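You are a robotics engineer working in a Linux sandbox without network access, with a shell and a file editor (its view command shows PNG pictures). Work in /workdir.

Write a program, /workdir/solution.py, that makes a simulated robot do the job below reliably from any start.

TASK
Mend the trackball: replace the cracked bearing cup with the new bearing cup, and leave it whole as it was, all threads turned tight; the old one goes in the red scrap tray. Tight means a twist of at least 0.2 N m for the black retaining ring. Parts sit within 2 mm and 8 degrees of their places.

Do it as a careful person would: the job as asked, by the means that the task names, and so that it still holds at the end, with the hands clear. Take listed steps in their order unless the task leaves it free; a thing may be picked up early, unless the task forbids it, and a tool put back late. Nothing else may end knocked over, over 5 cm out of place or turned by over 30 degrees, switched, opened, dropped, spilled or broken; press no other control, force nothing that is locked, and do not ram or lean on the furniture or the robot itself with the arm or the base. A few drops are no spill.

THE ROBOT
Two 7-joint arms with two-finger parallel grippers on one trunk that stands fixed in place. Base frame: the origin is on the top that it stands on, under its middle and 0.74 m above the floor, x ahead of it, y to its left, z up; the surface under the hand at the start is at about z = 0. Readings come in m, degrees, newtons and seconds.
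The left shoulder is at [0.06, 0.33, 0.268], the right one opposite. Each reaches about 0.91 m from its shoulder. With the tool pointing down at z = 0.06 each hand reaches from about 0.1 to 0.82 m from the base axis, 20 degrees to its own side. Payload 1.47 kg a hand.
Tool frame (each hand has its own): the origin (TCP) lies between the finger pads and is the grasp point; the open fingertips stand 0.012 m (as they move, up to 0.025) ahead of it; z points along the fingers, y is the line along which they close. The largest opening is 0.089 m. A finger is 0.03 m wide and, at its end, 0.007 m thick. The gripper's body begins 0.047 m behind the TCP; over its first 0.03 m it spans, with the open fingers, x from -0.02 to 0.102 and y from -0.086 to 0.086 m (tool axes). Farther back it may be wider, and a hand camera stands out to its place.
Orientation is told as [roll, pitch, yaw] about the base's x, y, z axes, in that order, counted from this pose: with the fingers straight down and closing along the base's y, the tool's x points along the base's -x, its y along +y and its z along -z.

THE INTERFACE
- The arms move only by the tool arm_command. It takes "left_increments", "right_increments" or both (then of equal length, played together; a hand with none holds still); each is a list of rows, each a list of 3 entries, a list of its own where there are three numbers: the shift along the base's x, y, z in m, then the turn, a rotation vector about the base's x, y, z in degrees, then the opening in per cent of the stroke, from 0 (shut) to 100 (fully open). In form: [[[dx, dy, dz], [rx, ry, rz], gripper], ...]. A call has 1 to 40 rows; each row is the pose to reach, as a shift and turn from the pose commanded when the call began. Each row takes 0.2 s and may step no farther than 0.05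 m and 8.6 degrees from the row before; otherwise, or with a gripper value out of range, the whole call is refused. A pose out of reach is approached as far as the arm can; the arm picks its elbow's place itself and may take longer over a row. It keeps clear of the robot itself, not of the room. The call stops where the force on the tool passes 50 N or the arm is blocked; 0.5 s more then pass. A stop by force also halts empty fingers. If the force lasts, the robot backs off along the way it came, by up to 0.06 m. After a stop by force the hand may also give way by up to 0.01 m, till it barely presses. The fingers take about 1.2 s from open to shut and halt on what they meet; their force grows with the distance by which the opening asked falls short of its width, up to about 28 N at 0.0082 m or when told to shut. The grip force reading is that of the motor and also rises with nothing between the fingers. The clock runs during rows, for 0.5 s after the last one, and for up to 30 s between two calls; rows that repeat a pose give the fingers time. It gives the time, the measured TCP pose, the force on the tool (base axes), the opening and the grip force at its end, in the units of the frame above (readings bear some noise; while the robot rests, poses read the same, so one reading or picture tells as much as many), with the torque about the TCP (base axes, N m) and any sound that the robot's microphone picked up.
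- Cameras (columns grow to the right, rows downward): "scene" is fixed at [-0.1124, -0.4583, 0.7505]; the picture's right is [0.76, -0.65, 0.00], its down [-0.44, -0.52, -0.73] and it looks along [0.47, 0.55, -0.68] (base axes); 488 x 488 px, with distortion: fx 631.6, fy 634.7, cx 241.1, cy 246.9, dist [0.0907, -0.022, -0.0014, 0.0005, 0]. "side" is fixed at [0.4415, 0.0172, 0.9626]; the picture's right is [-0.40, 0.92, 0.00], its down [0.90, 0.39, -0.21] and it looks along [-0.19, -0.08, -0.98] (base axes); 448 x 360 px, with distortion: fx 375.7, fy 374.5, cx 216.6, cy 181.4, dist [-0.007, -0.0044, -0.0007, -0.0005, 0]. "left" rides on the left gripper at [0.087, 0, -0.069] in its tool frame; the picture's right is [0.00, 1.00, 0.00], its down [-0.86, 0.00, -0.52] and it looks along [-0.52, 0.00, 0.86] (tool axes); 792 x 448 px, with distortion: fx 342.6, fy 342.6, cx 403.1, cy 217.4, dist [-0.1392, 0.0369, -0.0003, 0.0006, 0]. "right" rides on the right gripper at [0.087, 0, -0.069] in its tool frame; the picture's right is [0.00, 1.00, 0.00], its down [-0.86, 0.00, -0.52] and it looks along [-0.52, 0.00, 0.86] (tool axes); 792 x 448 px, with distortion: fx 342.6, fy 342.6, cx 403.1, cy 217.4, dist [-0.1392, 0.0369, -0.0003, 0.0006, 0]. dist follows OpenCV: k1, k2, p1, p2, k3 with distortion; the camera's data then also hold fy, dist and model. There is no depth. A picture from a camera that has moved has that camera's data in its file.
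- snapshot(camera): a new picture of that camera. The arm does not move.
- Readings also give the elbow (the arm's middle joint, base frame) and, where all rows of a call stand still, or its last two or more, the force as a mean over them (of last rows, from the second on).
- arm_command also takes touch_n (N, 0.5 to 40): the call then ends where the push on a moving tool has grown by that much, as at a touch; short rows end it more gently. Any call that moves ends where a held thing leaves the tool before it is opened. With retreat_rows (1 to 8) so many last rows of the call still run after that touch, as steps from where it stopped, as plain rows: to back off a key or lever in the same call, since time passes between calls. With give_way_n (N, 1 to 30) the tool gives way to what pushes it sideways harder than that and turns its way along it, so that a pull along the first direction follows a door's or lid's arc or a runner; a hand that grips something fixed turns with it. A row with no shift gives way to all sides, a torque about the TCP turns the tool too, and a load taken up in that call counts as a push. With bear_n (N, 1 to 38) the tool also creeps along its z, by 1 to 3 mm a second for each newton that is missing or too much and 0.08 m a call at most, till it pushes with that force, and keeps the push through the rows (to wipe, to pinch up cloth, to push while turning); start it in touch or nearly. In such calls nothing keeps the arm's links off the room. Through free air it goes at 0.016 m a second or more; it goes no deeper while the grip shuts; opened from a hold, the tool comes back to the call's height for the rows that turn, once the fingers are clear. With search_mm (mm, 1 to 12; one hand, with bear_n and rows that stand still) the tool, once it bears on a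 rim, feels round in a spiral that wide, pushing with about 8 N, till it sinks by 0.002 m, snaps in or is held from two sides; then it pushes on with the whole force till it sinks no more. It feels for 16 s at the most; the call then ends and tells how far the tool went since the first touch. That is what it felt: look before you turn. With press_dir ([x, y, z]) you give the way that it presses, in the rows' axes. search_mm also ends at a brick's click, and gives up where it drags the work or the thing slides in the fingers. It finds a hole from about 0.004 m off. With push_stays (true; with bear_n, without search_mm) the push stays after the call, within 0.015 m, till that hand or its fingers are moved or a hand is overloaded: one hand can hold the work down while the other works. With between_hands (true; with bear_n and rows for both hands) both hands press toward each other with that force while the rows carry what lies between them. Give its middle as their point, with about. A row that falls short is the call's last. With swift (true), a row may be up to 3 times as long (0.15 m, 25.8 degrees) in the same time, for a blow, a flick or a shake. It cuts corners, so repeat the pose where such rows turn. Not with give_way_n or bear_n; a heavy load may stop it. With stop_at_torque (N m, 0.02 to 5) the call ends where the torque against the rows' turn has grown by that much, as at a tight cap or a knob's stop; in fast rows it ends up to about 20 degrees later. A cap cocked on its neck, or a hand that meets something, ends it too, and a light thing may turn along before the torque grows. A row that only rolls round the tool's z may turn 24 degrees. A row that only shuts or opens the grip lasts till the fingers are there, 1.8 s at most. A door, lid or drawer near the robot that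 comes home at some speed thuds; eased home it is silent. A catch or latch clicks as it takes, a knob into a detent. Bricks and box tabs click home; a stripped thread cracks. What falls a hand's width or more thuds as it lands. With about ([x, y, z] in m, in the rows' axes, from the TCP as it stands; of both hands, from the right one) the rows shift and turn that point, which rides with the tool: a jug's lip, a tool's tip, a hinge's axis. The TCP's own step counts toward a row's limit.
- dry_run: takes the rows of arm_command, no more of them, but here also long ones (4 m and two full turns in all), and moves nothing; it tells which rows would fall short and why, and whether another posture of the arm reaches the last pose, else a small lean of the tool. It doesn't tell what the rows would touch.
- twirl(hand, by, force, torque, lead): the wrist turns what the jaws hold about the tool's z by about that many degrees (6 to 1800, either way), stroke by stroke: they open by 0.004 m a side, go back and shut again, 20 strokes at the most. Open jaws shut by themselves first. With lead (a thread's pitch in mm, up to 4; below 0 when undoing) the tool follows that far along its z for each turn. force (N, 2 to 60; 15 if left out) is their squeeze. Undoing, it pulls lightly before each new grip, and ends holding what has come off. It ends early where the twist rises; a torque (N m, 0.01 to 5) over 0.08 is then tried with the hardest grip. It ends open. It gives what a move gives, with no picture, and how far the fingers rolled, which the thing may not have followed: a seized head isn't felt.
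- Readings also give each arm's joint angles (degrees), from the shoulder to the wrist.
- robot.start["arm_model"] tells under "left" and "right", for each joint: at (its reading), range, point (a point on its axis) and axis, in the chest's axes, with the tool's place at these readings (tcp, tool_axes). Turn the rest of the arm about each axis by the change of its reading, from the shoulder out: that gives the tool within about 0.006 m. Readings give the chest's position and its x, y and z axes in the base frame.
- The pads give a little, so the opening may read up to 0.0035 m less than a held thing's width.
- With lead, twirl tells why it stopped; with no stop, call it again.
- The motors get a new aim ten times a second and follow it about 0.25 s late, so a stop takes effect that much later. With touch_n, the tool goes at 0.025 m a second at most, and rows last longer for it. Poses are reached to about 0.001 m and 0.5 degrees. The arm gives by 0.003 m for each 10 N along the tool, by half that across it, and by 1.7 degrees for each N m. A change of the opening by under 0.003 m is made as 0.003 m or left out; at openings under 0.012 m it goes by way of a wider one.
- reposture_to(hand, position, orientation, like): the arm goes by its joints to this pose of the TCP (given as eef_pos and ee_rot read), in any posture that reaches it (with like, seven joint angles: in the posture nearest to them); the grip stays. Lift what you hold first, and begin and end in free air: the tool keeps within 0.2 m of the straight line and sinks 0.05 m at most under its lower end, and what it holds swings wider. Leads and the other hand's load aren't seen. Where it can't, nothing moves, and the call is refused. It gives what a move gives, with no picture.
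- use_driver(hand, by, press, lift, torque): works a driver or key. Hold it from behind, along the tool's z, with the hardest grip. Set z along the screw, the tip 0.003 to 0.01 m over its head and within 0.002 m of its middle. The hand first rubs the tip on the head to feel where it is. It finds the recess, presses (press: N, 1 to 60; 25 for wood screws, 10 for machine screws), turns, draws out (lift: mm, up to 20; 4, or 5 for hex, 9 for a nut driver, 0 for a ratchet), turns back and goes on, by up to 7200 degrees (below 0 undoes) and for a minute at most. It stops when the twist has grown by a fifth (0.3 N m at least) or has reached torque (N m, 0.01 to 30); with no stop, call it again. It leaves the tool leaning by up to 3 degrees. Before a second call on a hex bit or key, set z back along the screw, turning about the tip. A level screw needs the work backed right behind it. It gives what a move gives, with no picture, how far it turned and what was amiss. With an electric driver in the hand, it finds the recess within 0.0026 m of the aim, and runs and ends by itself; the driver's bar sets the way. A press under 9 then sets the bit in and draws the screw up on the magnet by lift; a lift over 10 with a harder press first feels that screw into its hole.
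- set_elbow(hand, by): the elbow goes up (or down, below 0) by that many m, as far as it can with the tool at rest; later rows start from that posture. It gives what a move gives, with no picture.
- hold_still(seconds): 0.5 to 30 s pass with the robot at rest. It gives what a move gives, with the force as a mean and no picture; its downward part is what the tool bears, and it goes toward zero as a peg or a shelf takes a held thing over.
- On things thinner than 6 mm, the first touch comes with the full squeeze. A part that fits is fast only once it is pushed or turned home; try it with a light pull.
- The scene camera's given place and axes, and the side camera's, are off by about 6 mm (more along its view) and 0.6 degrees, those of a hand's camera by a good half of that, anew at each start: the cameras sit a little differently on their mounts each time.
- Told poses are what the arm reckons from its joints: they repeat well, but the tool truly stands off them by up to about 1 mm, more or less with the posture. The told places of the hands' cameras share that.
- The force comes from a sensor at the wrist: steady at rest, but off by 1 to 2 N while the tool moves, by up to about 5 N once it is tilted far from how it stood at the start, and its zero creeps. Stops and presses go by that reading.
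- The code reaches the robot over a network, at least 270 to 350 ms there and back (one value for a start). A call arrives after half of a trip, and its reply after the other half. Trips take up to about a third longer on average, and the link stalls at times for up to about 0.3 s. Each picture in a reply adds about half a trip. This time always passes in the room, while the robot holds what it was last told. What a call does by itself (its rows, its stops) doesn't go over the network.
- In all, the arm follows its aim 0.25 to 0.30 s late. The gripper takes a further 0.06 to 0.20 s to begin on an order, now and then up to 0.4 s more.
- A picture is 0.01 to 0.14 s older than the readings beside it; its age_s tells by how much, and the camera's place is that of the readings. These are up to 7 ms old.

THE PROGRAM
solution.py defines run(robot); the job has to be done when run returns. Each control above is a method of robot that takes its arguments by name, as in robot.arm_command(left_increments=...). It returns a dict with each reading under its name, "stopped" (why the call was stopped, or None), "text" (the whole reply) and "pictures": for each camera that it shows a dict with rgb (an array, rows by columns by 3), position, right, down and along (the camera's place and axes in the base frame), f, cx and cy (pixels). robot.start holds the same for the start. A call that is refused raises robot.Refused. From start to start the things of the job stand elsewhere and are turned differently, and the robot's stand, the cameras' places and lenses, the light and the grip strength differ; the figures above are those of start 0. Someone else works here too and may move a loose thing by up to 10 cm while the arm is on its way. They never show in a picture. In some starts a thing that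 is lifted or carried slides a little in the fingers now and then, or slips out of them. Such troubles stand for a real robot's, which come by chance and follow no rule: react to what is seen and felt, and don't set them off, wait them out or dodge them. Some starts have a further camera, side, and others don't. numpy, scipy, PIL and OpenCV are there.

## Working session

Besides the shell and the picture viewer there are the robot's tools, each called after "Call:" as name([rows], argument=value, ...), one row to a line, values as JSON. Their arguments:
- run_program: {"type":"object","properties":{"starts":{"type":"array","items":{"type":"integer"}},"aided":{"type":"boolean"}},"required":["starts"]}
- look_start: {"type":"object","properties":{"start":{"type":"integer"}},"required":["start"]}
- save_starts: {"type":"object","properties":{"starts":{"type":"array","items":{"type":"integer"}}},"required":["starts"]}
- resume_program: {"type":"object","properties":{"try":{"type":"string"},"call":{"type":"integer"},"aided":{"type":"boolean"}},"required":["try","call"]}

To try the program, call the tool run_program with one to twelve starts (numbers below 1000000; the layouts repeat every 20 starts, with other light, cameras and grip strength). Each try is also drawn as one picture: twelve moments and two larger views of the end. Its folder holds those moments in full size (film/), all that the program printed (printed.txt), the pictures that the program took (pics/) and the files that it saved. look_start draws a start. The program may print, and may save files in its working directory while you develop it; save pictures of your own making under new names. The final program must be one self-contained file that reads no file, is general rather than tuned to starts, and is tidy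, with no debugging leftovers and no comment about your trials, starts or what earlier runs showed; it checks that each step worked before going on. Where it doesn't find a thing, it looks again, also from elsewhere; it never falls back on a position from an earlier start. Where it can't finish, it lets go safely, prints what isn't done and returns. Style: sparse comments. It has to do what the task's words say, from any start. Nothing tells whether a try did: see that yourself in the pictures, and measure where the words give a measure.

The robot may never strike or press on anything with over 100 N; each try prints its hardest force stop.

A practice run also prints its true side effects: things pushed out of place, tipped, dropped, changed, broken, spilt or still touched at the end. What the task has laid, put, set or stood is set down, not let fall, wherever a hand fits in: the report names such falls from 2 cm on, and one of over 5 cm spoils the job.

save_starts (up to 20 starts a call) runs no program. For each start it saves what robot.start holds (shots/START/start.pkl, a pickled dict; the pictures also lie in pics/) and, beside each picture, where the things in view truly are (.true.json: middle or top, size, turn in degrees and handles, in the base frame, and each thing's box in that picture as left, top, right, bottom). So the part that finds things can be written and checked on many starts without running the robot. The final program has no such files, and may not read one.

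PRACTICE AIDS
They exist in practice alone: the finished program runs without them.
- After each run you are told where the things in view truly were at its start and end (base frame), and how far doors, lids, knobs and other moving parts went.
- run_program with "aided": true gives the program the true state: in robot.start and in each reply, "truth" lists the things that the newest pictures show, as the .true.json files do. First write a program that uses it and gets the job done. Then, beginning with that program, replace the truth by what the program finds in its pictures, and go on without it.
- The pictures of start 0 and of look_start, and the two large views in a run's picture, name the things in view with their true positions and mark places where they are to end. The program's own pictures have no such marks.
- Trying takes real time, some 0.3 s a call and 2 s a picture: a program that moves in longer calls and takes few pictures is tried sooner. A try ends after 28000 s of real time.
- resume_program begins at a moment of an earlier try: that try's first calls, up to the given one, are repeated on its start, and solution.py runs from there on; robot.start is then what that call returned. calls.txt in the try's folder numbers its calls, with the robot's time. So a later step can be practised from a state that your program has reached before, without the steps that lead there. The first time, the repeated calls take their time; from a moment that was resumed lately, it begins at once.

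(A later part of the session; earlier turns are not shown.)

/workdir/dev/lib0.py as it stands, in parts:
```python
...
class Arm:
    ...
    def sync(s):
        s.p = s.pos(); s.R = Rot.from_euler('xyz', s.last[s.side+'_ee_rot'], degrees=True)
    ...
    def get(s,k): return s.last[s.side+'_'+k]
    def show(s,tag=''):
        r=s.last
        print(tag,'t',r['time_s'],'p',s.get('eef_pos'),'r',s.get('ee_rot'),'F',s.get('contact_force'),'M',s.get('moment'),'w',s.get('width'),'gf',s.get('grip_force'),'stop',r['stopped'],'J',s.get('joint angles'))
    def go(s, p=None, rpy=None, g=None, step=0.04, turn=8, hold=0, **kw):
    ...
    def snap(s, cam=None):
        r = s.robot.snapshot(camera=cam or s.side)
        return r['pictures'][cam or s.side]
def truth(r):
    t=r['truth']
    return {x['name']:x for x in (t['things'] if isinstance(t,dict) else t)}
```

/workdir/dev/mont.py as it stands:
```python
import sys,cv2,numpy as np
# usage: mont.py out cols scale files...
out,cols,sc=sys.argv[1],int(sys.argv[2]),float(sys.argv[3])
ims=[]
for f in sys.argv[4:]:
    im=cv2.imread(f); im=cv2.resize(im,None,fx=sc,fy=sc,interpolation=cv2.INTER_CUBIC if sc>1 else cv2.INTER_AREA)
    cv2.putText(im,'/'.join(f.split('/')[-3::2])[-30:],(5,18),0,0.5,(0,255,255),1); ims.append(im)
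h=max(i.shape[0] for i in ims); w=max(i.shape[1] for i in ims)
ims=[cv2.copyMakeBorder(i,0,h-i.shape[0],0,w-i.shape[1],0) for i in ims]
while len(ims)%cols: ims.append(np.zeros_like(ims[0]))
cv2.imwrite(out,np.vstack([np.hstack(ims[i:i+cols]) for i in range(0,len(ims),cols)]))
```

View /workdir/v/a.png

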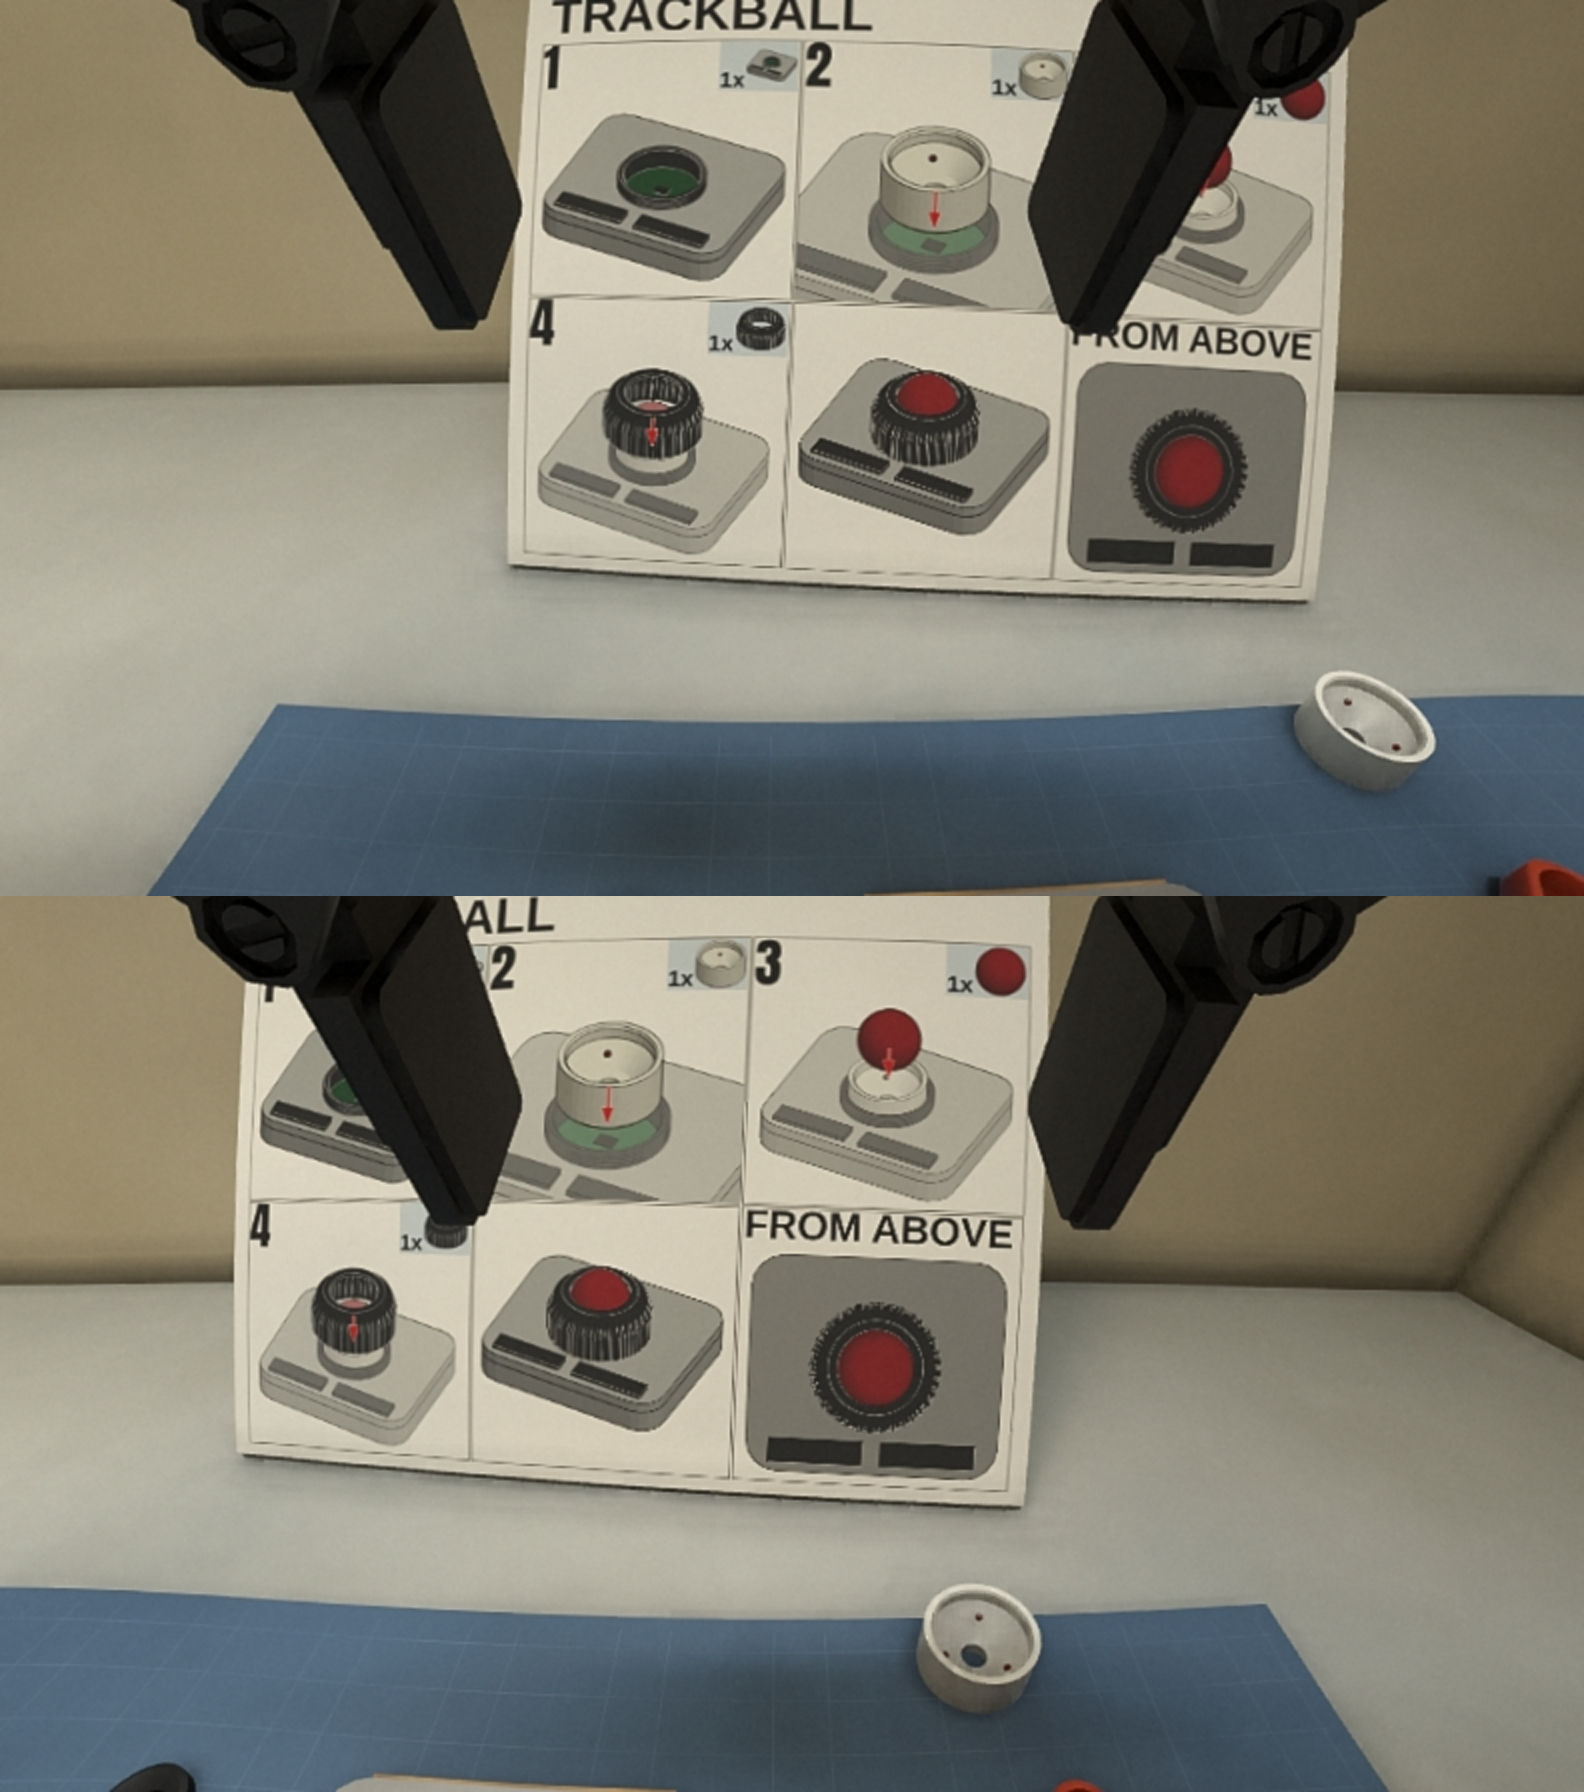

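View /workdir/v/b.png

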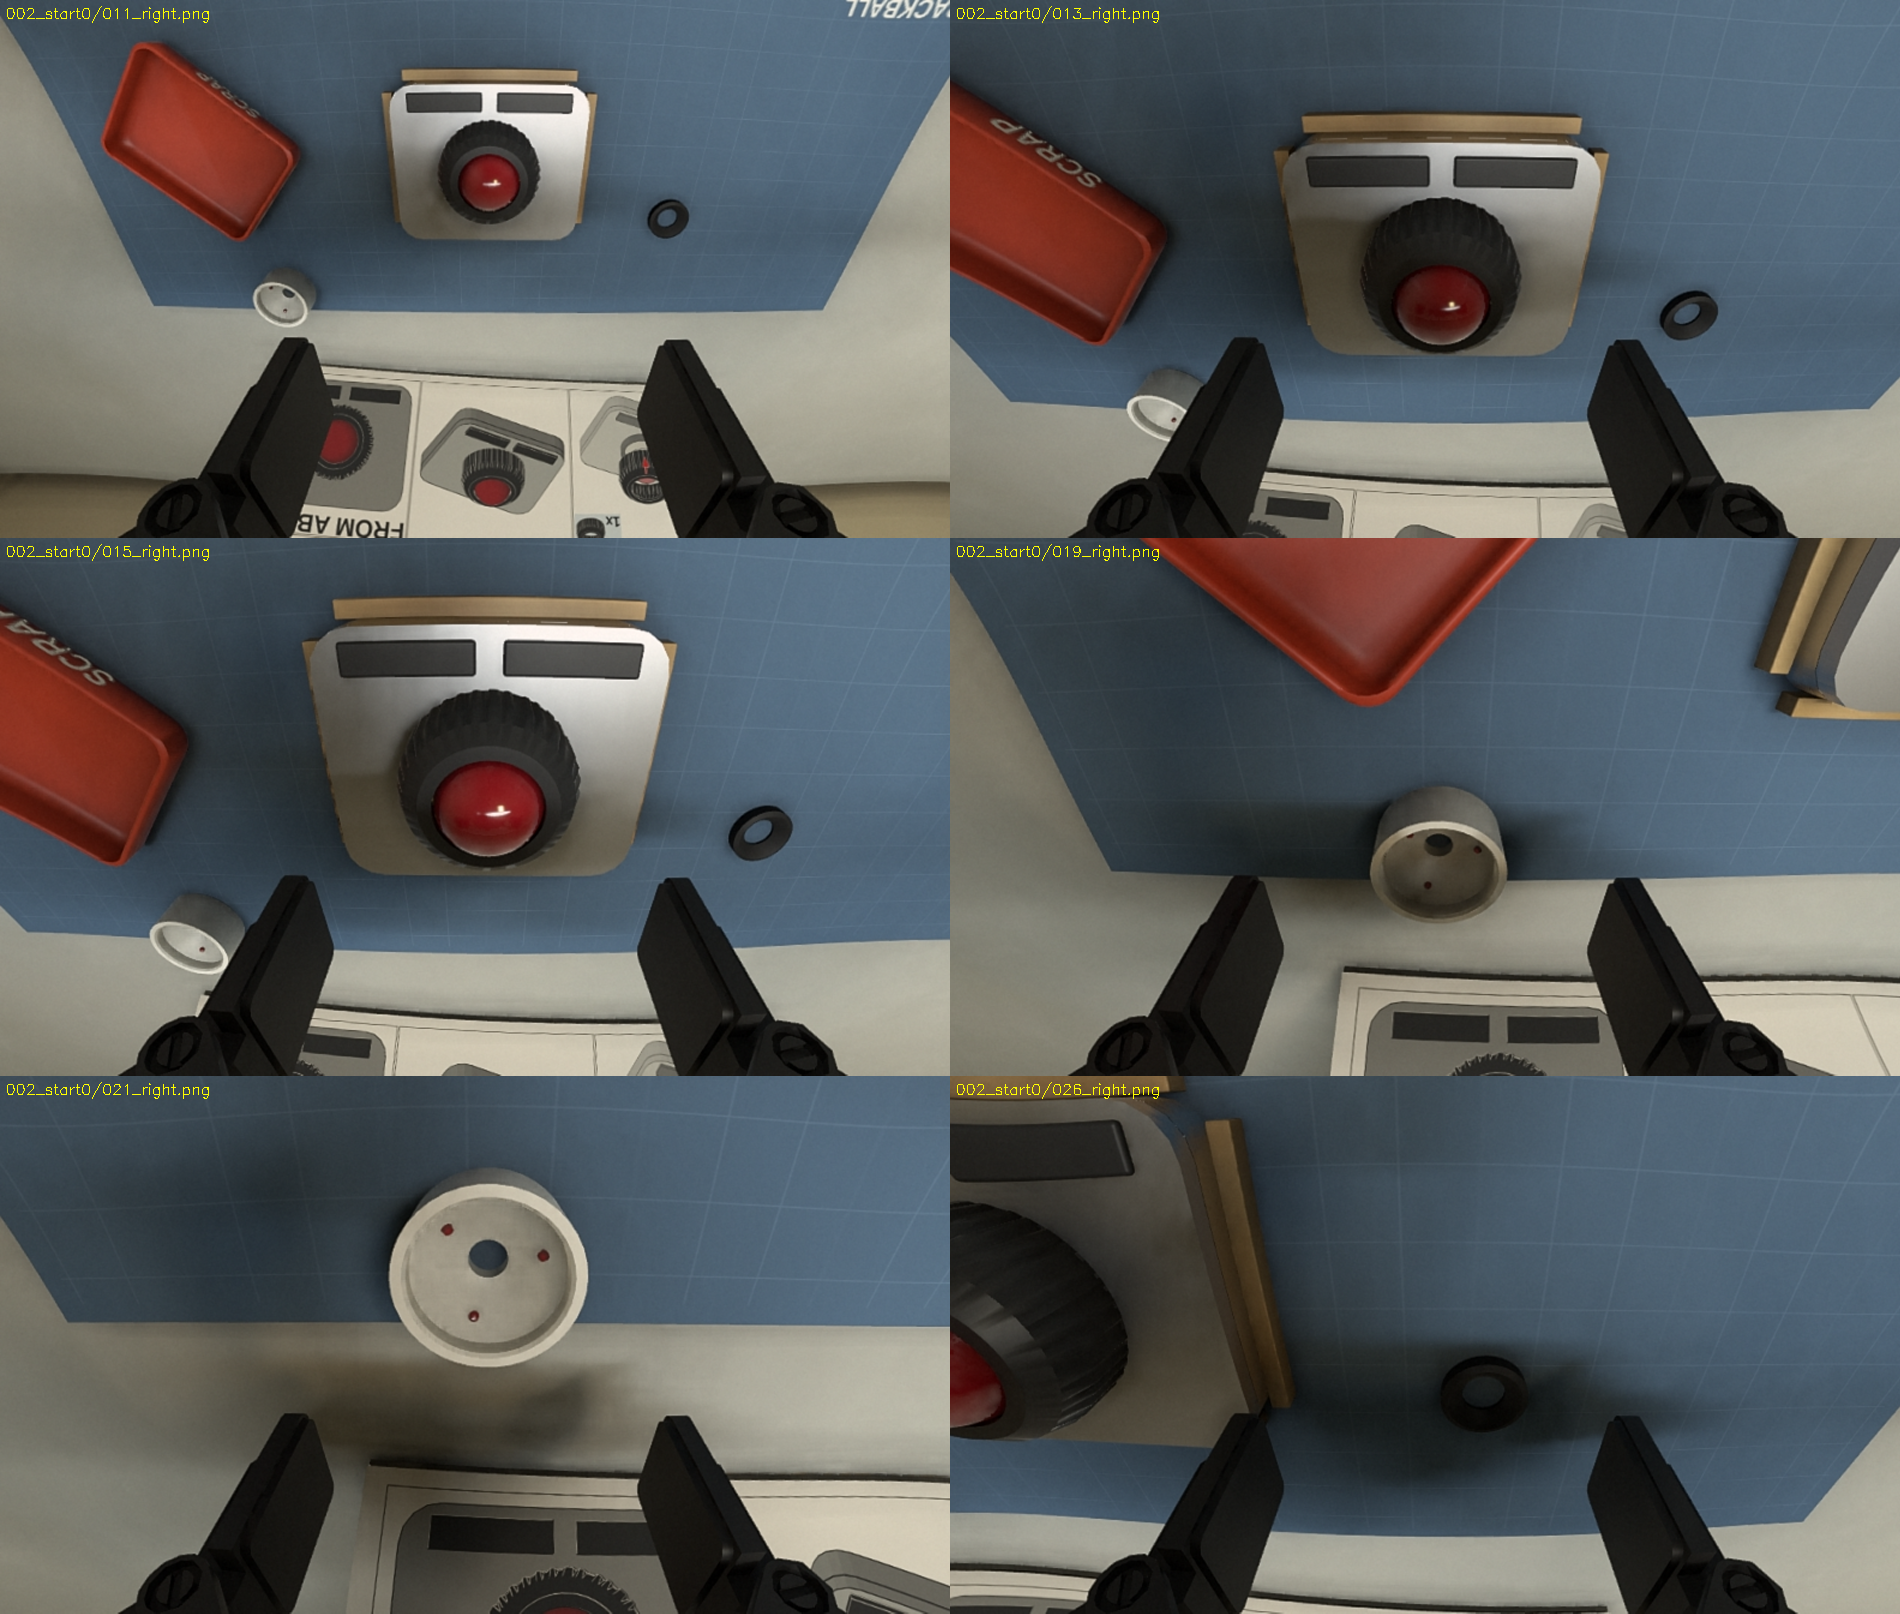

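```bash
cd /workdir; cat dev/lib0.py > solution.py; cat >> solution.py <<'EOF'
def tip(w): return 0.012+np.sqrt(0.055**2-(0.035465-(0.0888-w)/2)**2)-0.042039
def pc(w): return w/0.0888*100
def tr(r,*names):
    T=truth(r)
    for n in T:
        if any(k in n for k in names): print('   TRUE',n,T[n].get('centre'),T[n].get('yaw'),T[n].get('tilt'),T[n].get('foot_top_z'))
def run(robot):
    T=truth(robot.start)
    H=np.array(T['trackball housing']['centre']); C=np.array(T['new bearing cup']['centre'])
    L=Arm(robot,'left'); R=Arm(robot,'right')
    L.go([0.3,0.35,0.33])
    R.go([H[0],H[1],0.12])
    R.go([H[0],H[1],0.056],g=pc(0.07),step=0.02,hold=2)
    R.snap()
    R.go(g=0,hold=4)
    R.snap()
    for i in range(12):
        R.last=robot.twirl(hand='right',by=-120,force=30,torque=1.0,lead=-2.0)
        print(R.last['text']); R.sync(); R.show('twirl')
        r=robot.snapshot(camera='right'); tr(r,'ring','housing','ball')
        if R.get('width')<0.06: break
EOF
```

```text
(no output)
```

Call:
run_program(starts=[0], aided=true)

```text
start 0: the program ran to its end; ended at 101 s after 16 calls; force stops 0; side effects: tb ring is still touched; picture: runs/003_start0/film.png
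truly, at the start (base frame, m): new bearing cup middle [0.399, -0.155, 0.021], turned 105.0 degrees; red ball middle [0.295, 0.0, 0.049], turned -90.0 degrees; black retaining ring middle [0.295, 0.0, 0.043], turned -90.0 degrees; cracked bearing cup middle [0.295, 0.0, 0.035], turned -90.0 degrees; scrap tray top [0.282, -0.185, 0.014], turned -132.0 degrees; red scrap tray middle [0.282, -0.185, 0.019], turned -132.0 degrees; leaflet middle [0.597, 0.002, 0.133], turned -94.0 degrees; trackball housing middle [0.295, 0.0, 0.024], turned -90.0 degrees; blue kit board middle [0.305, 0.0, 0.009], turned -90.0 degrees
truly, at the end (base frame, m): new bearing cup middle [0.399, -0.155, 0.021], turned 105.0 degrees; red ball middle [0.295, 0.0, 0.049], turned -89.0 degrees; black retaining ring middle [0.295, 0.0, 0.052], turned 149.0 degrees; cracked bearing cup middle [0.295, 0.0, 0.035], turned -89.0 degrees; scrap tray top [0.282, -0.185, 0.014], turned -132.0 degrees; trackball housing middle [0.295, 0.0, 0.024], turned -89.0 degrees; blue kit board middle [0.305, 0.0, 0.009], turned -90.0 degrees; red scrap tray middle [0.282, -0.185, 0.019], turned -132.0 degrees; leaflet middle [0.597, 0.002, 0.133], turned -94.0 degrees; second keyboard half middle [0.248, 0.637, 0.021], turned -90.0 degrees
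4, 0.06, 0.06]
left_moment: [0.01, 0.01, 0.0]
left_width: 0.0888
left_grip_force: 0.0
left_joint angles: [35.6, -53.7, -23.3, 137.3, -18.6, 93.9, -159.9]
left_elbow: [-0.097, 0.468, 0.4801]
right_eef_pos: [0.2951, 0.0003, 0.0594]
right_ee_rot: [0.1, -0.1, -0.3]
right_contact_force: [0.0, 0.1, 0.0]
right_mean force: [-0.07, -0.04, -0.04]
right_moment: [0.0, 0.0, 0.0]
right_width: 0.0724
right_grip_force: 0.1
right_joint angles: [43.9, 5.7, 10.5, 142.1, -2.0, 32.2, -123.7]
right_elbow: [0.111, -0.2669, 0.5539]
chest position: [-0.0001, 0.0001, 0.268]
chest axes: [[1.0, 0.0, 0.0], [0.0, 1.0, 0.0], [0.0, 0.0, 1.0]]
fingers rolled: -120.0
strokes: 2
twirl t 83.9 p [0.2951, 0.0003, 0.0594] r [0.1, -0.1, -0.3] F [0.0, 0.1, 0.0] M [0.0, 0.0, 0.0] w 0.0724 gf 0.1 stop None J [43.9, 5.7, 10.5, 142.1, -2.0, 32.2, -123.7]
   TRUE new bearing cup [0.399, -0.155, 0.021] 105.0 0 [0.01, 0.031]
   TRUE red ball [0.295, 0.0, 0.049] -89.0 0 [0.032, 0.066]
   TRUE black retaining ring [0.295, 0.0, 0.046] 29.0 0 [0.033, 0.059]
   TRUE cracked bearing cup [0.295, 0.0, 0.035] -89.0 0 [0.024, 0.045]
   TRUE trackball housing [0.295, 0.0, 0.024] -89.0 0 [0.01, 0.037]
time_s: 100.4
left_eef_pos: [0.2995, 0.3497, 0.3299]
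left_ee_rot: [0.0, 0.0, 0.1]
left_contact_force: [0.4, 0.1, -0.1]
left_moment: [-0.01, 0.05, 0.0]
left_width: 0.0888
left_grip_force: 0.0
left_joint angles: [35.6, -53.7, -23.3, 137.3, -18.6, 93.9, -159.9]
left_elbow: [-0.097, 0.468, 0.4801]
right_eef_pos: [0.2952, 0.0004, 0.0655]
right_ee_rot: [0.1, -0.1, -0.4]
right_contact_force: [-0.1, -0.1, 0.0]
right_moment: [0.02, -0.01, -0.01]
right_width: 0.0584
right_grip_force: 27.0
right_joint angles: [39.5, 4.8, 14.9, 142.0, -2.3, 33.2, -123.3]
right_elbow: [0.1101, -0.2718, 0.5562]
chest position: [-0.0001, 0.0001, 0.268]
chest axes: [[1.0, 0.0, 0.0], [0.0, 1.0, 0.0], [0.0, 0.0, 1.0]]
fingers rolled: -120.0
strokes: 2
stopped: it has come off its thread and is still held
twirl t 100.4 p [0.2952, 0.0004, 0.0655] r [0.1, -0.1, -0.4] F [-0.1, -0.1, 0.0] M [0.02, -0.01, -0.01] w 0.0584 gf 27.0 stop it has come off its thread and is still held J [39.5, 4.8, 14.9, 142.0, -2.3, 33.2, -123.3]
   TRUE new bearing cup [0.399, -0.155, 0.021] 105.0 0 [0.01, 0.031]
   TRUE red ball [0.295, 0.0, 0.049] -89.0 0 [0.032, 0.066]
   TRUE black retaining ring [0.295, 0.0, 0.052] 149.0 0 [0.039, 0.065]
   TRUE cracked bearing cup [0.295, 0.0, 0.035] -89.0 0 [0.024, 0.045]
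   TRUE trackball housing [0.295, 0.0, 0.024] -89.0 0 [0.01, 0.037]
```

```bash
cd /workdir; grep -E "^(go|twirl|   TRUE black|   TRUE track|fingers|strokes|stopped|sound|heard)" runs/003_start0/printed.txt; ls runs/003_start0/pics; P=runs/003_start0/pics;  python3 dev/mont.py v/b.png 2 1.1 $(ls $P/*right.png | sed -n '2,3p;$p') runs/003_start0/film/11*
```

```text
go t 2.3 p [0.2995, 0.3497, 0.33] r [-0.1, 0.0, 0.1] F [0.0, -0.2, -0.1] M [0.04, 0.0, 0.0] w 0.0888 gf 0.1 stop None J [35.6, -53.7, -23.3, 137.3, -18.6, 93.8, -159.9]
go t 4.9 p [0.295, -0.0005, 0.1197] r [-0.1, 0.1, 0.1] F [0.1, -0.2, -0.2] M [0.05, 0.03, -0.01] w 0.0888 gf 0.1 stop None J [73.1, -2.9, -18.6, 139.5, -1.4, 43.4, -124.5]
go t 7.0 p [0.2949, -0.0005, 0.0559] r [0.1, 0.0, 0.1] F [0.1, -0.2, 0.4] M [0.03, 0.02, 0.0] w 0.07 gf 0.1 stop None J [72.1, 6.4, -17.3, 142.3, 3.7, 31.6, -128.3]
go t 9.8 p [0.2948, 0.0005, 0.0565] r [0.2, -0.1, 0.2] F [-0.2, 2.7, 1.4] M [-0.07, 0.09, -0.03] w 0.0584 gf 27.6 stop None J [72.1, 6.3, -17.2, 142.3, 3.7, 31.5, -128.4]
fingers rolled: -120.0
strokes: 2
twirl t 28.1 p [0.2947, 0.0005, 0.057] r [0.2, -0.1, -0.1] F [-0.2, -0.2, -0.2] M [0.03, -0.02, -0.01] w 0.0724 gf 0.1 stop None J [63.0, 6.0, -8.2, 142.3, 1.6, 31.6, -126.5]
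   TRUE black retaining ring [0.295, 0.0, 0.044] 30.0 0 [0.031, 0.057]
   TRUE trackball housing [0.295, 0.0, 0.024] -89.0 0 [0.01, 0.037]
fingers rolled: -120.0
strokes: 2
twirl t 46.7 p [0.2949, 0.0004, 0.058] r [0.2, -0.1, -0.1] F [0.0, 0.1, -0.1] M [-0.01, 0.0, 0.0] w 0.0724 gf 0.1 stop None J [55.4, 5.8, -0.8, 142.3, 0.1, 31.8, -125.4]
   TRUE black retaining ring [0.295, 0.0, 0.045] 150.0 0 [0.032, 0.057]
   TRUE trackball housing [0.295, 0.0, 0.024] -89.0 0 [0.01, 0.037]
fingers rolled: -120.0
strokes: 2
twirl t 65.3 p [0.2952, 0.0006, 0.0589] r [0.1, -0.1, -0.2] F [0.0, 0.0, -0.2] M [0.01, 0.02, 0.0] w 0.0724 gf 0.0 stop None J [49.1, 5.7, 5.4, 142.2, -1.0, 32.0, -124.5]
   TRUE black retaining ring [0.295, 0.0, 0.045] -90.0 0 [0.033, 0.058]
   TRUE trackball housing [0.295, 0.0, 0.024] -89.0 0 [0.01, 0.037]
fingers rolled: -120.0
strokes: 2
twirl t 83.9 p [0.2951, 0.0003, 0.0594] r [0.1, -0.1, -0.3] F [0.0, 0.1, 0.0] M [0.0, 0.0, 0.0] w 0.0724 gf 0.1 stop None J [43.9, 5.7, 10.5, 142.1, -2.0, 32.2, -123.7]
   TRUE black retaining ring [0.295, 0.0, 0.046] 29.0 0 [0.033, 0.059]
   TRUE trackball housing [0.295, 0.0, 0.024] -89.0 0 [0.01, 0.037]
fingers rolled: -120.0
strokes: 2
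stopped: it has come off its thread and is still held
twirl t 100.4 p [0.2952, 0.0004, 0.0655] r [0.1, -0.1, -0.4] F [-0.1, -0.1, 0.0] M [0.02, -0.01, -0.01] w 0.0584 gf 27.0 stop it has come off its thread and is still held J [39.5, 4.8, 14.9, 142.0, -2.3, 33.2, -123.3]
   TRUE black retaining ring [0.295, 0.0, 0.052] 149.0 0 [0.039, 0.065]
   TRUE trackball housing [0.295, 0.0, 0.024] -89.0 0 [0.01, 0.037]
000_left.json
000_left.png
000_right.json
000_right.png
000_scene.json
000_scene.png
000_side.json
000_side.png
005_right.json
005_right.png
007_right.json
007_right.png
010_right.json
010_right.png
013_right.json
013_right.png
016_right.json
016_right.png
019_right.json
019_right.png
022_right.json
022_right.png
```

View /workdir/v/b.png

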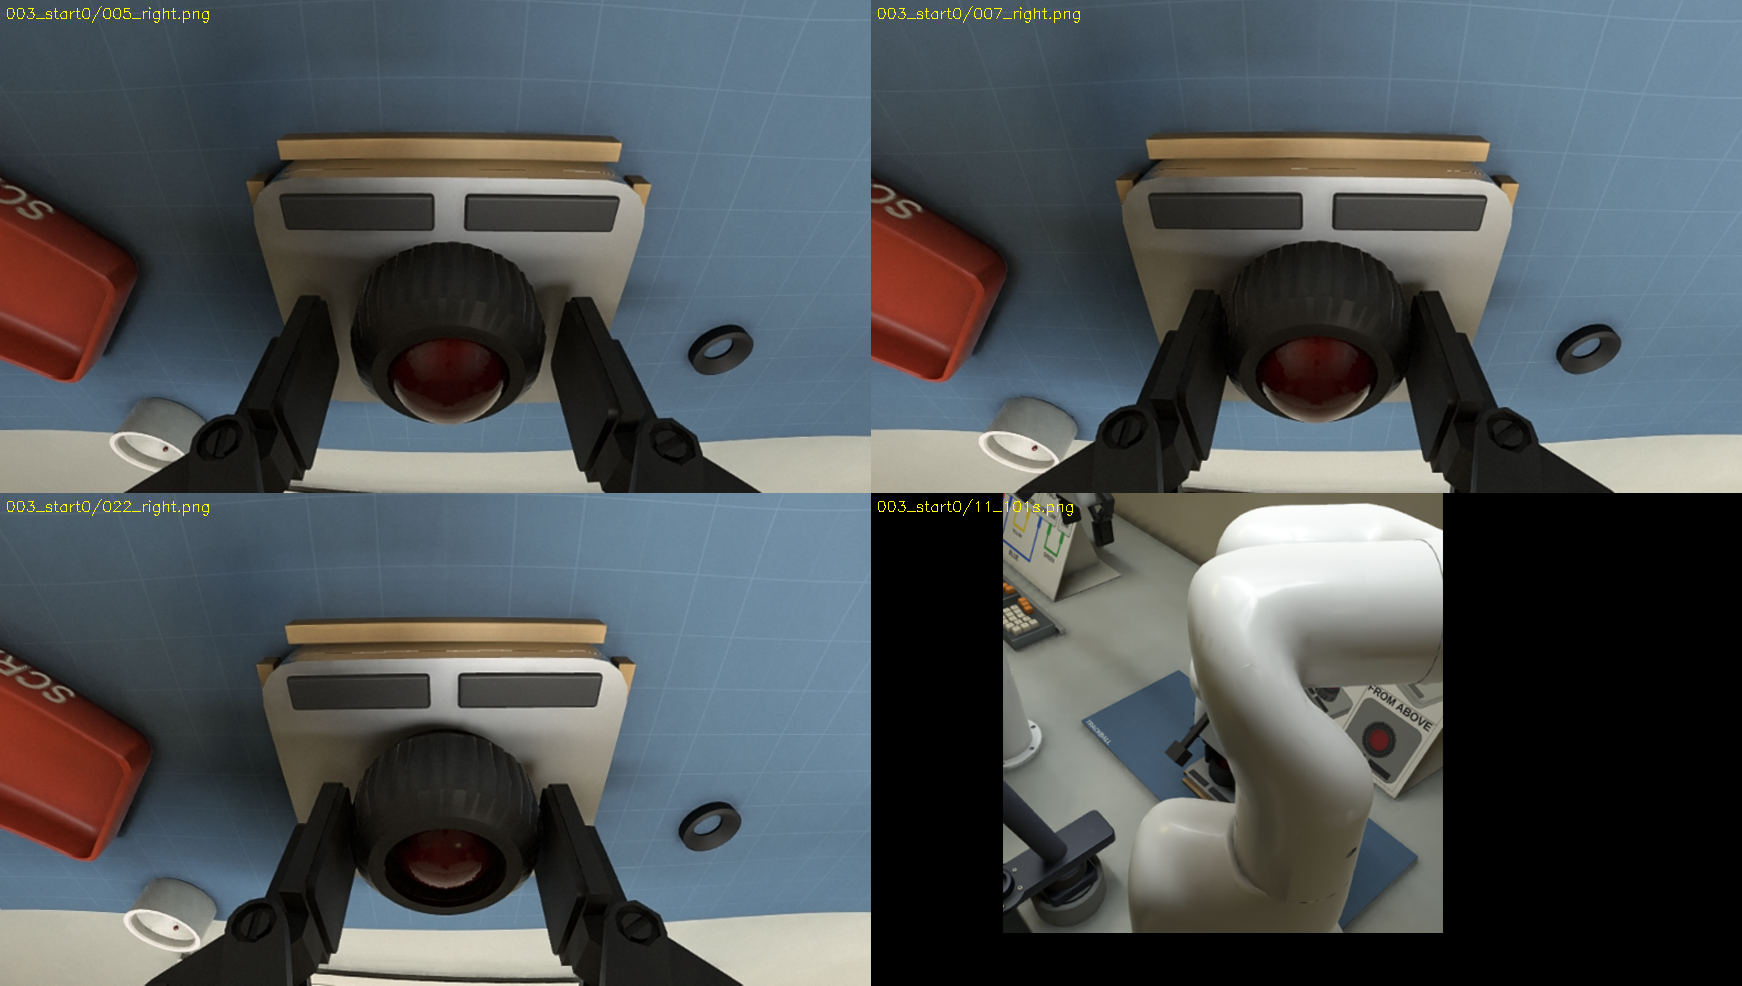

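```bash
cd /workdir; cat >> dev/lib0.py <<'EOF'
def tip(w): return 0.012+np.sqrt(0.055**2-(0.035465-(0.0888-w)/2)**2)-0.042039
def pc(w): return w/0.0888*100
def tr(r,*names):
    T=truth(r)
    for n in T:
        if any(k in n for k in names): print('   TRUE',n,T[n].get('centre'),T[n].get('yaw'),T[n].get('tilt'),T[n].get('foot_top_z'))
def look(A,*names):
    r=A.robot.snapshot(camera=A.side); tr(r,*names); return r
def extra(r):
    for l in r['text'].split('\n'):
        if not l.startswith(('left_','right_','chest','time_s')): print('    >',l)
EOF
python3 - <<'EOF'
import json,cv2,numpy as np
def ray(f,u,v):
    c=json.load(open(f)); K=np.array([[c['f'],0,c['cx']],[0,c['fy'],c['cy']],[0,0,1]])
    n=cv2.undistortPoints(np.array([[[u,v]]],float),K,np.array(c['dist']))[0,0]
    return np.array(c['position']), n[0]*np.array(c['right'])+n[1]*np.array(c['down'])+np.array(c['along'])
P='/workdir/runs/002_start0/pics/'
for f,u,v in (('011',668/1.2,218/1.2),('013',(1688-950)/1.2,315/1.2),('015',760/1.2,(833-538)/1.2),('026',(1484-950)/1.2,(1394-1076)/1.2)):
    o,d=ray(P+f+'_right.json',u,v); print(o+d*(0.012-o[2])/d[2])
EOF
cat dev/lib0.py > solution.py; cat >> solution.py <<'EOF'
def run(robot):
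    H=np.array([0.295,0,0]); C=np.array([0.399,-0.155]); T=np.array([0.282,-0.185])
    R=Arm(robot,'right'); R.g=0
    R.go([H[0],H[1],0.12],[0,0,0],step=0.015); look(R,'ring')
    P=[0.27,0.2]
    R.go([P[0],P[1],0.12]); R.go([P[0],P[1],0.05]); 
    extra(R.go([P[0],P[1],0.03],touch_n=3)); look(R,'ring')
    R.go(g=pc(0.075),hold=3); R.go([P[0],P[1],0.12]); look(R,'ring')
    R.go([H[0]+0.03,H[1],0.12]); look(R,'ball','cup')
    R.go([H[0]+0.05,H[1],0.09]); look(R,'ball','cup')
    R.go([H[0],H[1],0.10],g=pc(0.039),hold=4);
    R.go([H[0],H[1],0.08]); 
    extra(R.go([H[0],H[1],0.06],touch_n=3)); look(R,'ball','cup')
    R.go(R.p+[0,0,0.0015]); R.go(g=0,hold=3); look(R,'ball')
    R.go([H[0],H[1],0.11],step=0.015); look(R,'ball')
EOF
```

```text
[0.33409584 0.12901341 0.012     ]
[0.33644114 0.13009699 0.012     ]
[0.33616266 0.13069674 0.012     ]
[0.33592945 0.12735098 0.012     ]
```

Call:
resume_program(try="003_start0", call=16, aided=true)

```text
start 0: the program ran to its end; ended at 127 s after 22 calls; force stops 0; side effects: tb ball is still touched; picture: runs/004_start0/film.png
truly, at the start (base frame, m): new bearing cup middle [0.399, -0.155, 0.021], turned 105.0 degrees; red ball middle [0.295, 0.0, 0.049], turned -90.0 degrees; black retaining ring middle [0.295, 0.0, 0.043], turned -90.0 degrees; cracked bearing cup middle [0.295, 0.0, 0.035], turned -90.0 degrees; scrap tray top [0.282, -0.185, 0.014], turned -132.0 degrees; red scrap tray middle [0.282, -0.185, 0.019], turned -132.0 degrees; leaflet middle [0.597, 0.002, 0.133], turned -94.0 degrees; trackball housing middle [0.295, 0.0, 0.024], turned -90.0 degrees; blue kit board middle [0.305, 0.0, 0.009], turned -90.0 degrees
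truly, at the end (base frame, m): new bearing cup middle [0.399, -0.155, 0.021], turned 105.0 degrees; red ball middle [0.294, -0.001, 0.088], turned -89.0 degrees; black retaining ring middle [0.269, 0.2, 0.023], turned 150.0 degrees; cracked bearing cup middle [0.295, 0.0, 0.035], turned -89.0 degrees; scrap tray top [0.282, -0.185, 0.014], turned -132.0 degrees; trackball housing middle [0.295, 0.0, 0.024], turned -89.0 degrees; blue kit board middle [0.305, 0.0, 0.009], turned -90.0 degrees; red scrap tray middle [0.282, -0.185, 0.019], turned -132.0 degrees; leaflet middle [0.597, 0.002, 0.133], turned -94.0 degrees; second keyboard half middle [0.248, 0.637, 0.021], turned -90.0 degrees
0.295, 0.0, 0.035] -89.0 0 [0.024, 0.045]
   TRUE trackball housing [0.295, 0.0, 0.024] -89.0 0 [0.01, 0.037]
go t 115.9 p [0.346, 0.0004, 0.0901] r [-0.2, 0.1, 0.1] F [-0.3, -0.3, -0.1] M [0.05, -0.04, -0.01] w 0.0752 gf 0.0 stop None J [32.8, 6.8, 16.4, 134.2, -3.1, 39.6, -128.7]
   TRUE new bearing cup [0.399, -0.155, 0.021] 105.0 0 [0.01, 0.031]
   TRUE red ball [0.295, 0.0, 0.049] -89.0 0 [0.032, 0.066]
   TRUE cracked bearing cup [0.295, 0.0, 0.035] -89.0 0 [0.024, 0.045]
   TRUE trackball housing [0.295, 0.0, 0.024] -89.0 0 [0.01, 0.037]
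go t 118.4 p [0.2965, -0.0003, 0.0995] r [-0.2, 0.0, 0.1] F [-0.1, 0.1, -0.3] M [-0.01, -0.01, 0.0] w 0.0392 gf 0.0 stop None J [35.1, 0.0, 19.3, 140.4, -0.1, 39.8, -125.6]
go t 119.4 p [0.2951, 0.0002, 0.0798] r [-0.2, 0.1, 0.1] F [0.1, 0.2, -0.1] M [-0.02, 0.03, 0.0] w 0.0392 gf 0.0 stop None J [35.1, 2.8, 19.3, 141.3, -1.7, 36.3, -124.3]
go t 121.1 p [0.2961, 0.0009, 0.0693] r [-0.3, 0.1, 0.1] F [-0.2, -0.6, 1.0] M [0.01, -0.01, -0.01] w 0.0396 gf 0.9 stop stopped in row 1 (right hand): the force on the tool changed by as much as was asked; the commanded pose now lies on the row's line, as far along as the tool got J [35.1, 4.7, 19.3, 141.3, -2.9, 34.5, -123.4]
    > right joints allow a turn about the tool's z of: [300.0, -50.0]
    > stopped in row 1 (right hand): the force on the tool changed by as much as was asked; the commanded pose now lies on the row's line, as far along as the tool got
   TRUE new bearing cup [0.399, -0.155, 0.021] 105.0 0 [0.01, 0.031]
   TRUE red ball [0.295, 0.0, 0.049] -89.0 0 [0.032, 0.066]
   TRUE cracked bearing cup [0.295, 0.0, 0.035] -89.0 0 [0.024, 0.045]
   TRUE trackball housing [0.295, 0.0, 0.024] -89.0 0 [0.01, 0.037]
go t 122.6 p [0.2953, -0.0, 0.0701] r [-0.2, 0.1, 0.1] F [0.0, -0.2, -0.4] M [0.03, 0.01, 0.0] w 0.0392 gf 0.2 stop None J [35.0, 4.3, 19.3, 141.6, -2.7, 34.5, -123.6]
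go t 124.8 p [0.2954, 0.0001, 0.0702] r [-0.2, 0.0, 0.1] F [0.2, -0.4, -0.2] M [0.06, 0.02, 0.0] w 0.034 gf 28.1 stop None J [35.0, 4.3, 19.3, 141.6, -2.6, 34.5, -123.6]
   TRUE red ball [0.295, 0.0, 0.049] -89.0 0 [0.032, 0.066]
   TRUE trackball housing [0.295, 0.0, 0.024] -89.0 0 [0.01, 0.037]
go t 126.8 p [0.2945, -0.0005, 0.1095] r [-0.2, 0.1, 0.1] F [0.2, 0.1, -0.5] M [-0.01, 0.04, -0.01] w 0.034 gf 28.4 stop None J [34.8, -1.6, 19.8, 140.2, 0.8, 41.6, -126.1]
   TRUE red ball [0.294, -0.001, 0.088] -89.0 0 [0.071, 0.106]
   TRUE trackball housing [0.295, 0.0, 0.024] -89.0 0 [0.01, 0.037]
```

```bash
cd /workdir; head -22 runs/004_start0/printed.txt | cut -c1-250; P=runs/004_start0/pics; ls $P/*png;  python3 dev/mont.py v/b.png 2 1.15 $(ls $P/*right.png | tail -8)
```

```text
go t 102.5 p [0.2946, -0.0, 0.1197] r [-0.2, 0.1, 0.1] F [-0.2, -0.5, -0.4] M [0.07, -0.02, -0.01] w 0.0584 gf 26.4 stop None J [39.2, -2.9, 15.4, 139.5, 1.0, 43.4, -126.3]
   TRUE new bearing cup [0.399, -0.155, 0.021] 105.0 0 [0.01, 0.031]
   TRUE black retaining ring [0.294, 0.0, 0.106] 150.0 0 [0.093, 0.119]
   TRUE cracked bearing cup [0.295, 0.0, 0.035] -89.0 0 [0.024, 0.045]
go t 105.1 p [0.2697, 0.2, 0.1189] r [-0.3, 0.1, 0.1] F [0.1, -1.0, -0.3] M [0.17, 0.04, -0.01] w 0.0584 gf 27.5 stop None J [51.0, 27.2, 20.1, 100.9, -11.2, 54.2, -104.3]
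go t 106.3 p [0.2706, 0.2002, 0.0504] r [-0.1, 0.0, 0.1] F [0.1, 0.3, 0.1] M [-0.04, 0.02, 0.0] w 0.0584 gf 27.4 stop None J [53.3, 33.3, 16.9, 103.4, -13.0, 45.2, -103.3]
go t 108.0 p [0.2692, 0.1998, 0.0364] r [-0.2, 0.1, 0.1] F [-0.4, -1.0, 0.7] M [0.06, -0.02, 0.0] w 0.0584 gf 27.0 stop stopped in row 1 (right hand): the force on the tool changed by as much as was asked; the commanded pose now lies on the row's lin
    > right joints allow a turn about the tool's z of: [320.0, -100.0]
    > stopped in row 1 (right hand): the force on the tool changed by as much as was asked; the commanded pose now lies on the row's line, as far along as the tool got
   TRUE new bearing cup [0.399, -0.155, 0.021] 105.0 0 [0.01, 0.031]
   TRUE black retaining ring [0.269, 0.199, 0.023] 150.0 0 [0.01, 0.036]
   TRUE cracked bearing cup [0.295, 0.0, 0.035] -89.0 0 [0.024, 0.045]
go t 110.5 p [0.2692, 0.2, 0.0364] r [-0.2, 0.1, 0.1] F [-0.2, -0.2, -0.1] M [0.03, -0.02, 0.0] w 0.0752 gf 0.1 stop None J [53.5, 34.9, 16.7, 103.5, -13.8, 43.8, -102.7]
go t 111.9 p [0.271, 0.1999, 0.1199] r [-0.1, 0.1, 0.1] F [-0.4, 0.0, -0.2] M [-0.01, -0.05, 0.0] w 0.0752 gf 0.0 stop None J [51.3, 27.0, 19.7, 100.9, -10.9, 54.1, -104.8]
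   TRUE new bearing cup [0.399, -0.155, 0.021] 105.0 0 [0.01, 0.031]
   TRUE black retaining ring [0.269, 0.2, 0.023] 150.0 0 [0.01, 0.036]
   TRUE cracked bearing cup [0.295, 0.0, 0.035] -89.0 0 [0.024, 0.045]
go t 114.4 p [0.3259, -0.0001, 0.1199] r [-0.1, 0.1, 0.1] F [-0.3, -0.1, -0.5] M [0.02, -0.02, -0.01] w 0.0752 gf 0.1 stop None J [33.7, 0.6, 17.4, 135.7, -0.2, 43.8, -128.8]
   TRUE new bearing cup [0.399, -0.155, 0.021] 105.0 0 [0.01, 0.031]
   TRUE red ball [0.295, 0.0, 0.049] -89.0 0 [0.032, 0.066]
   TRUE cracked bearing cup [0.295, 0.0, 0.035] -89.0 0 [0.024, 0.045]
   TRUE trackball housing [0.295, 0.0, 0.024] -89.0 0 [0.01, 0.037]
runs/004_start0/pics/023_right.png
runs/004_start0/pics/025_right.png
runs/004_start0/pics/030_right.png
runs/004_start0/pics/034_right.png
runs/004_start0/pics/036_right.png
runs/004_start0/pics/038_right.png
runs/004_start0/pics/043_right.png
runs/004_start0/pics/047_right.png
runs/004_start0/pics/049_right.png
```

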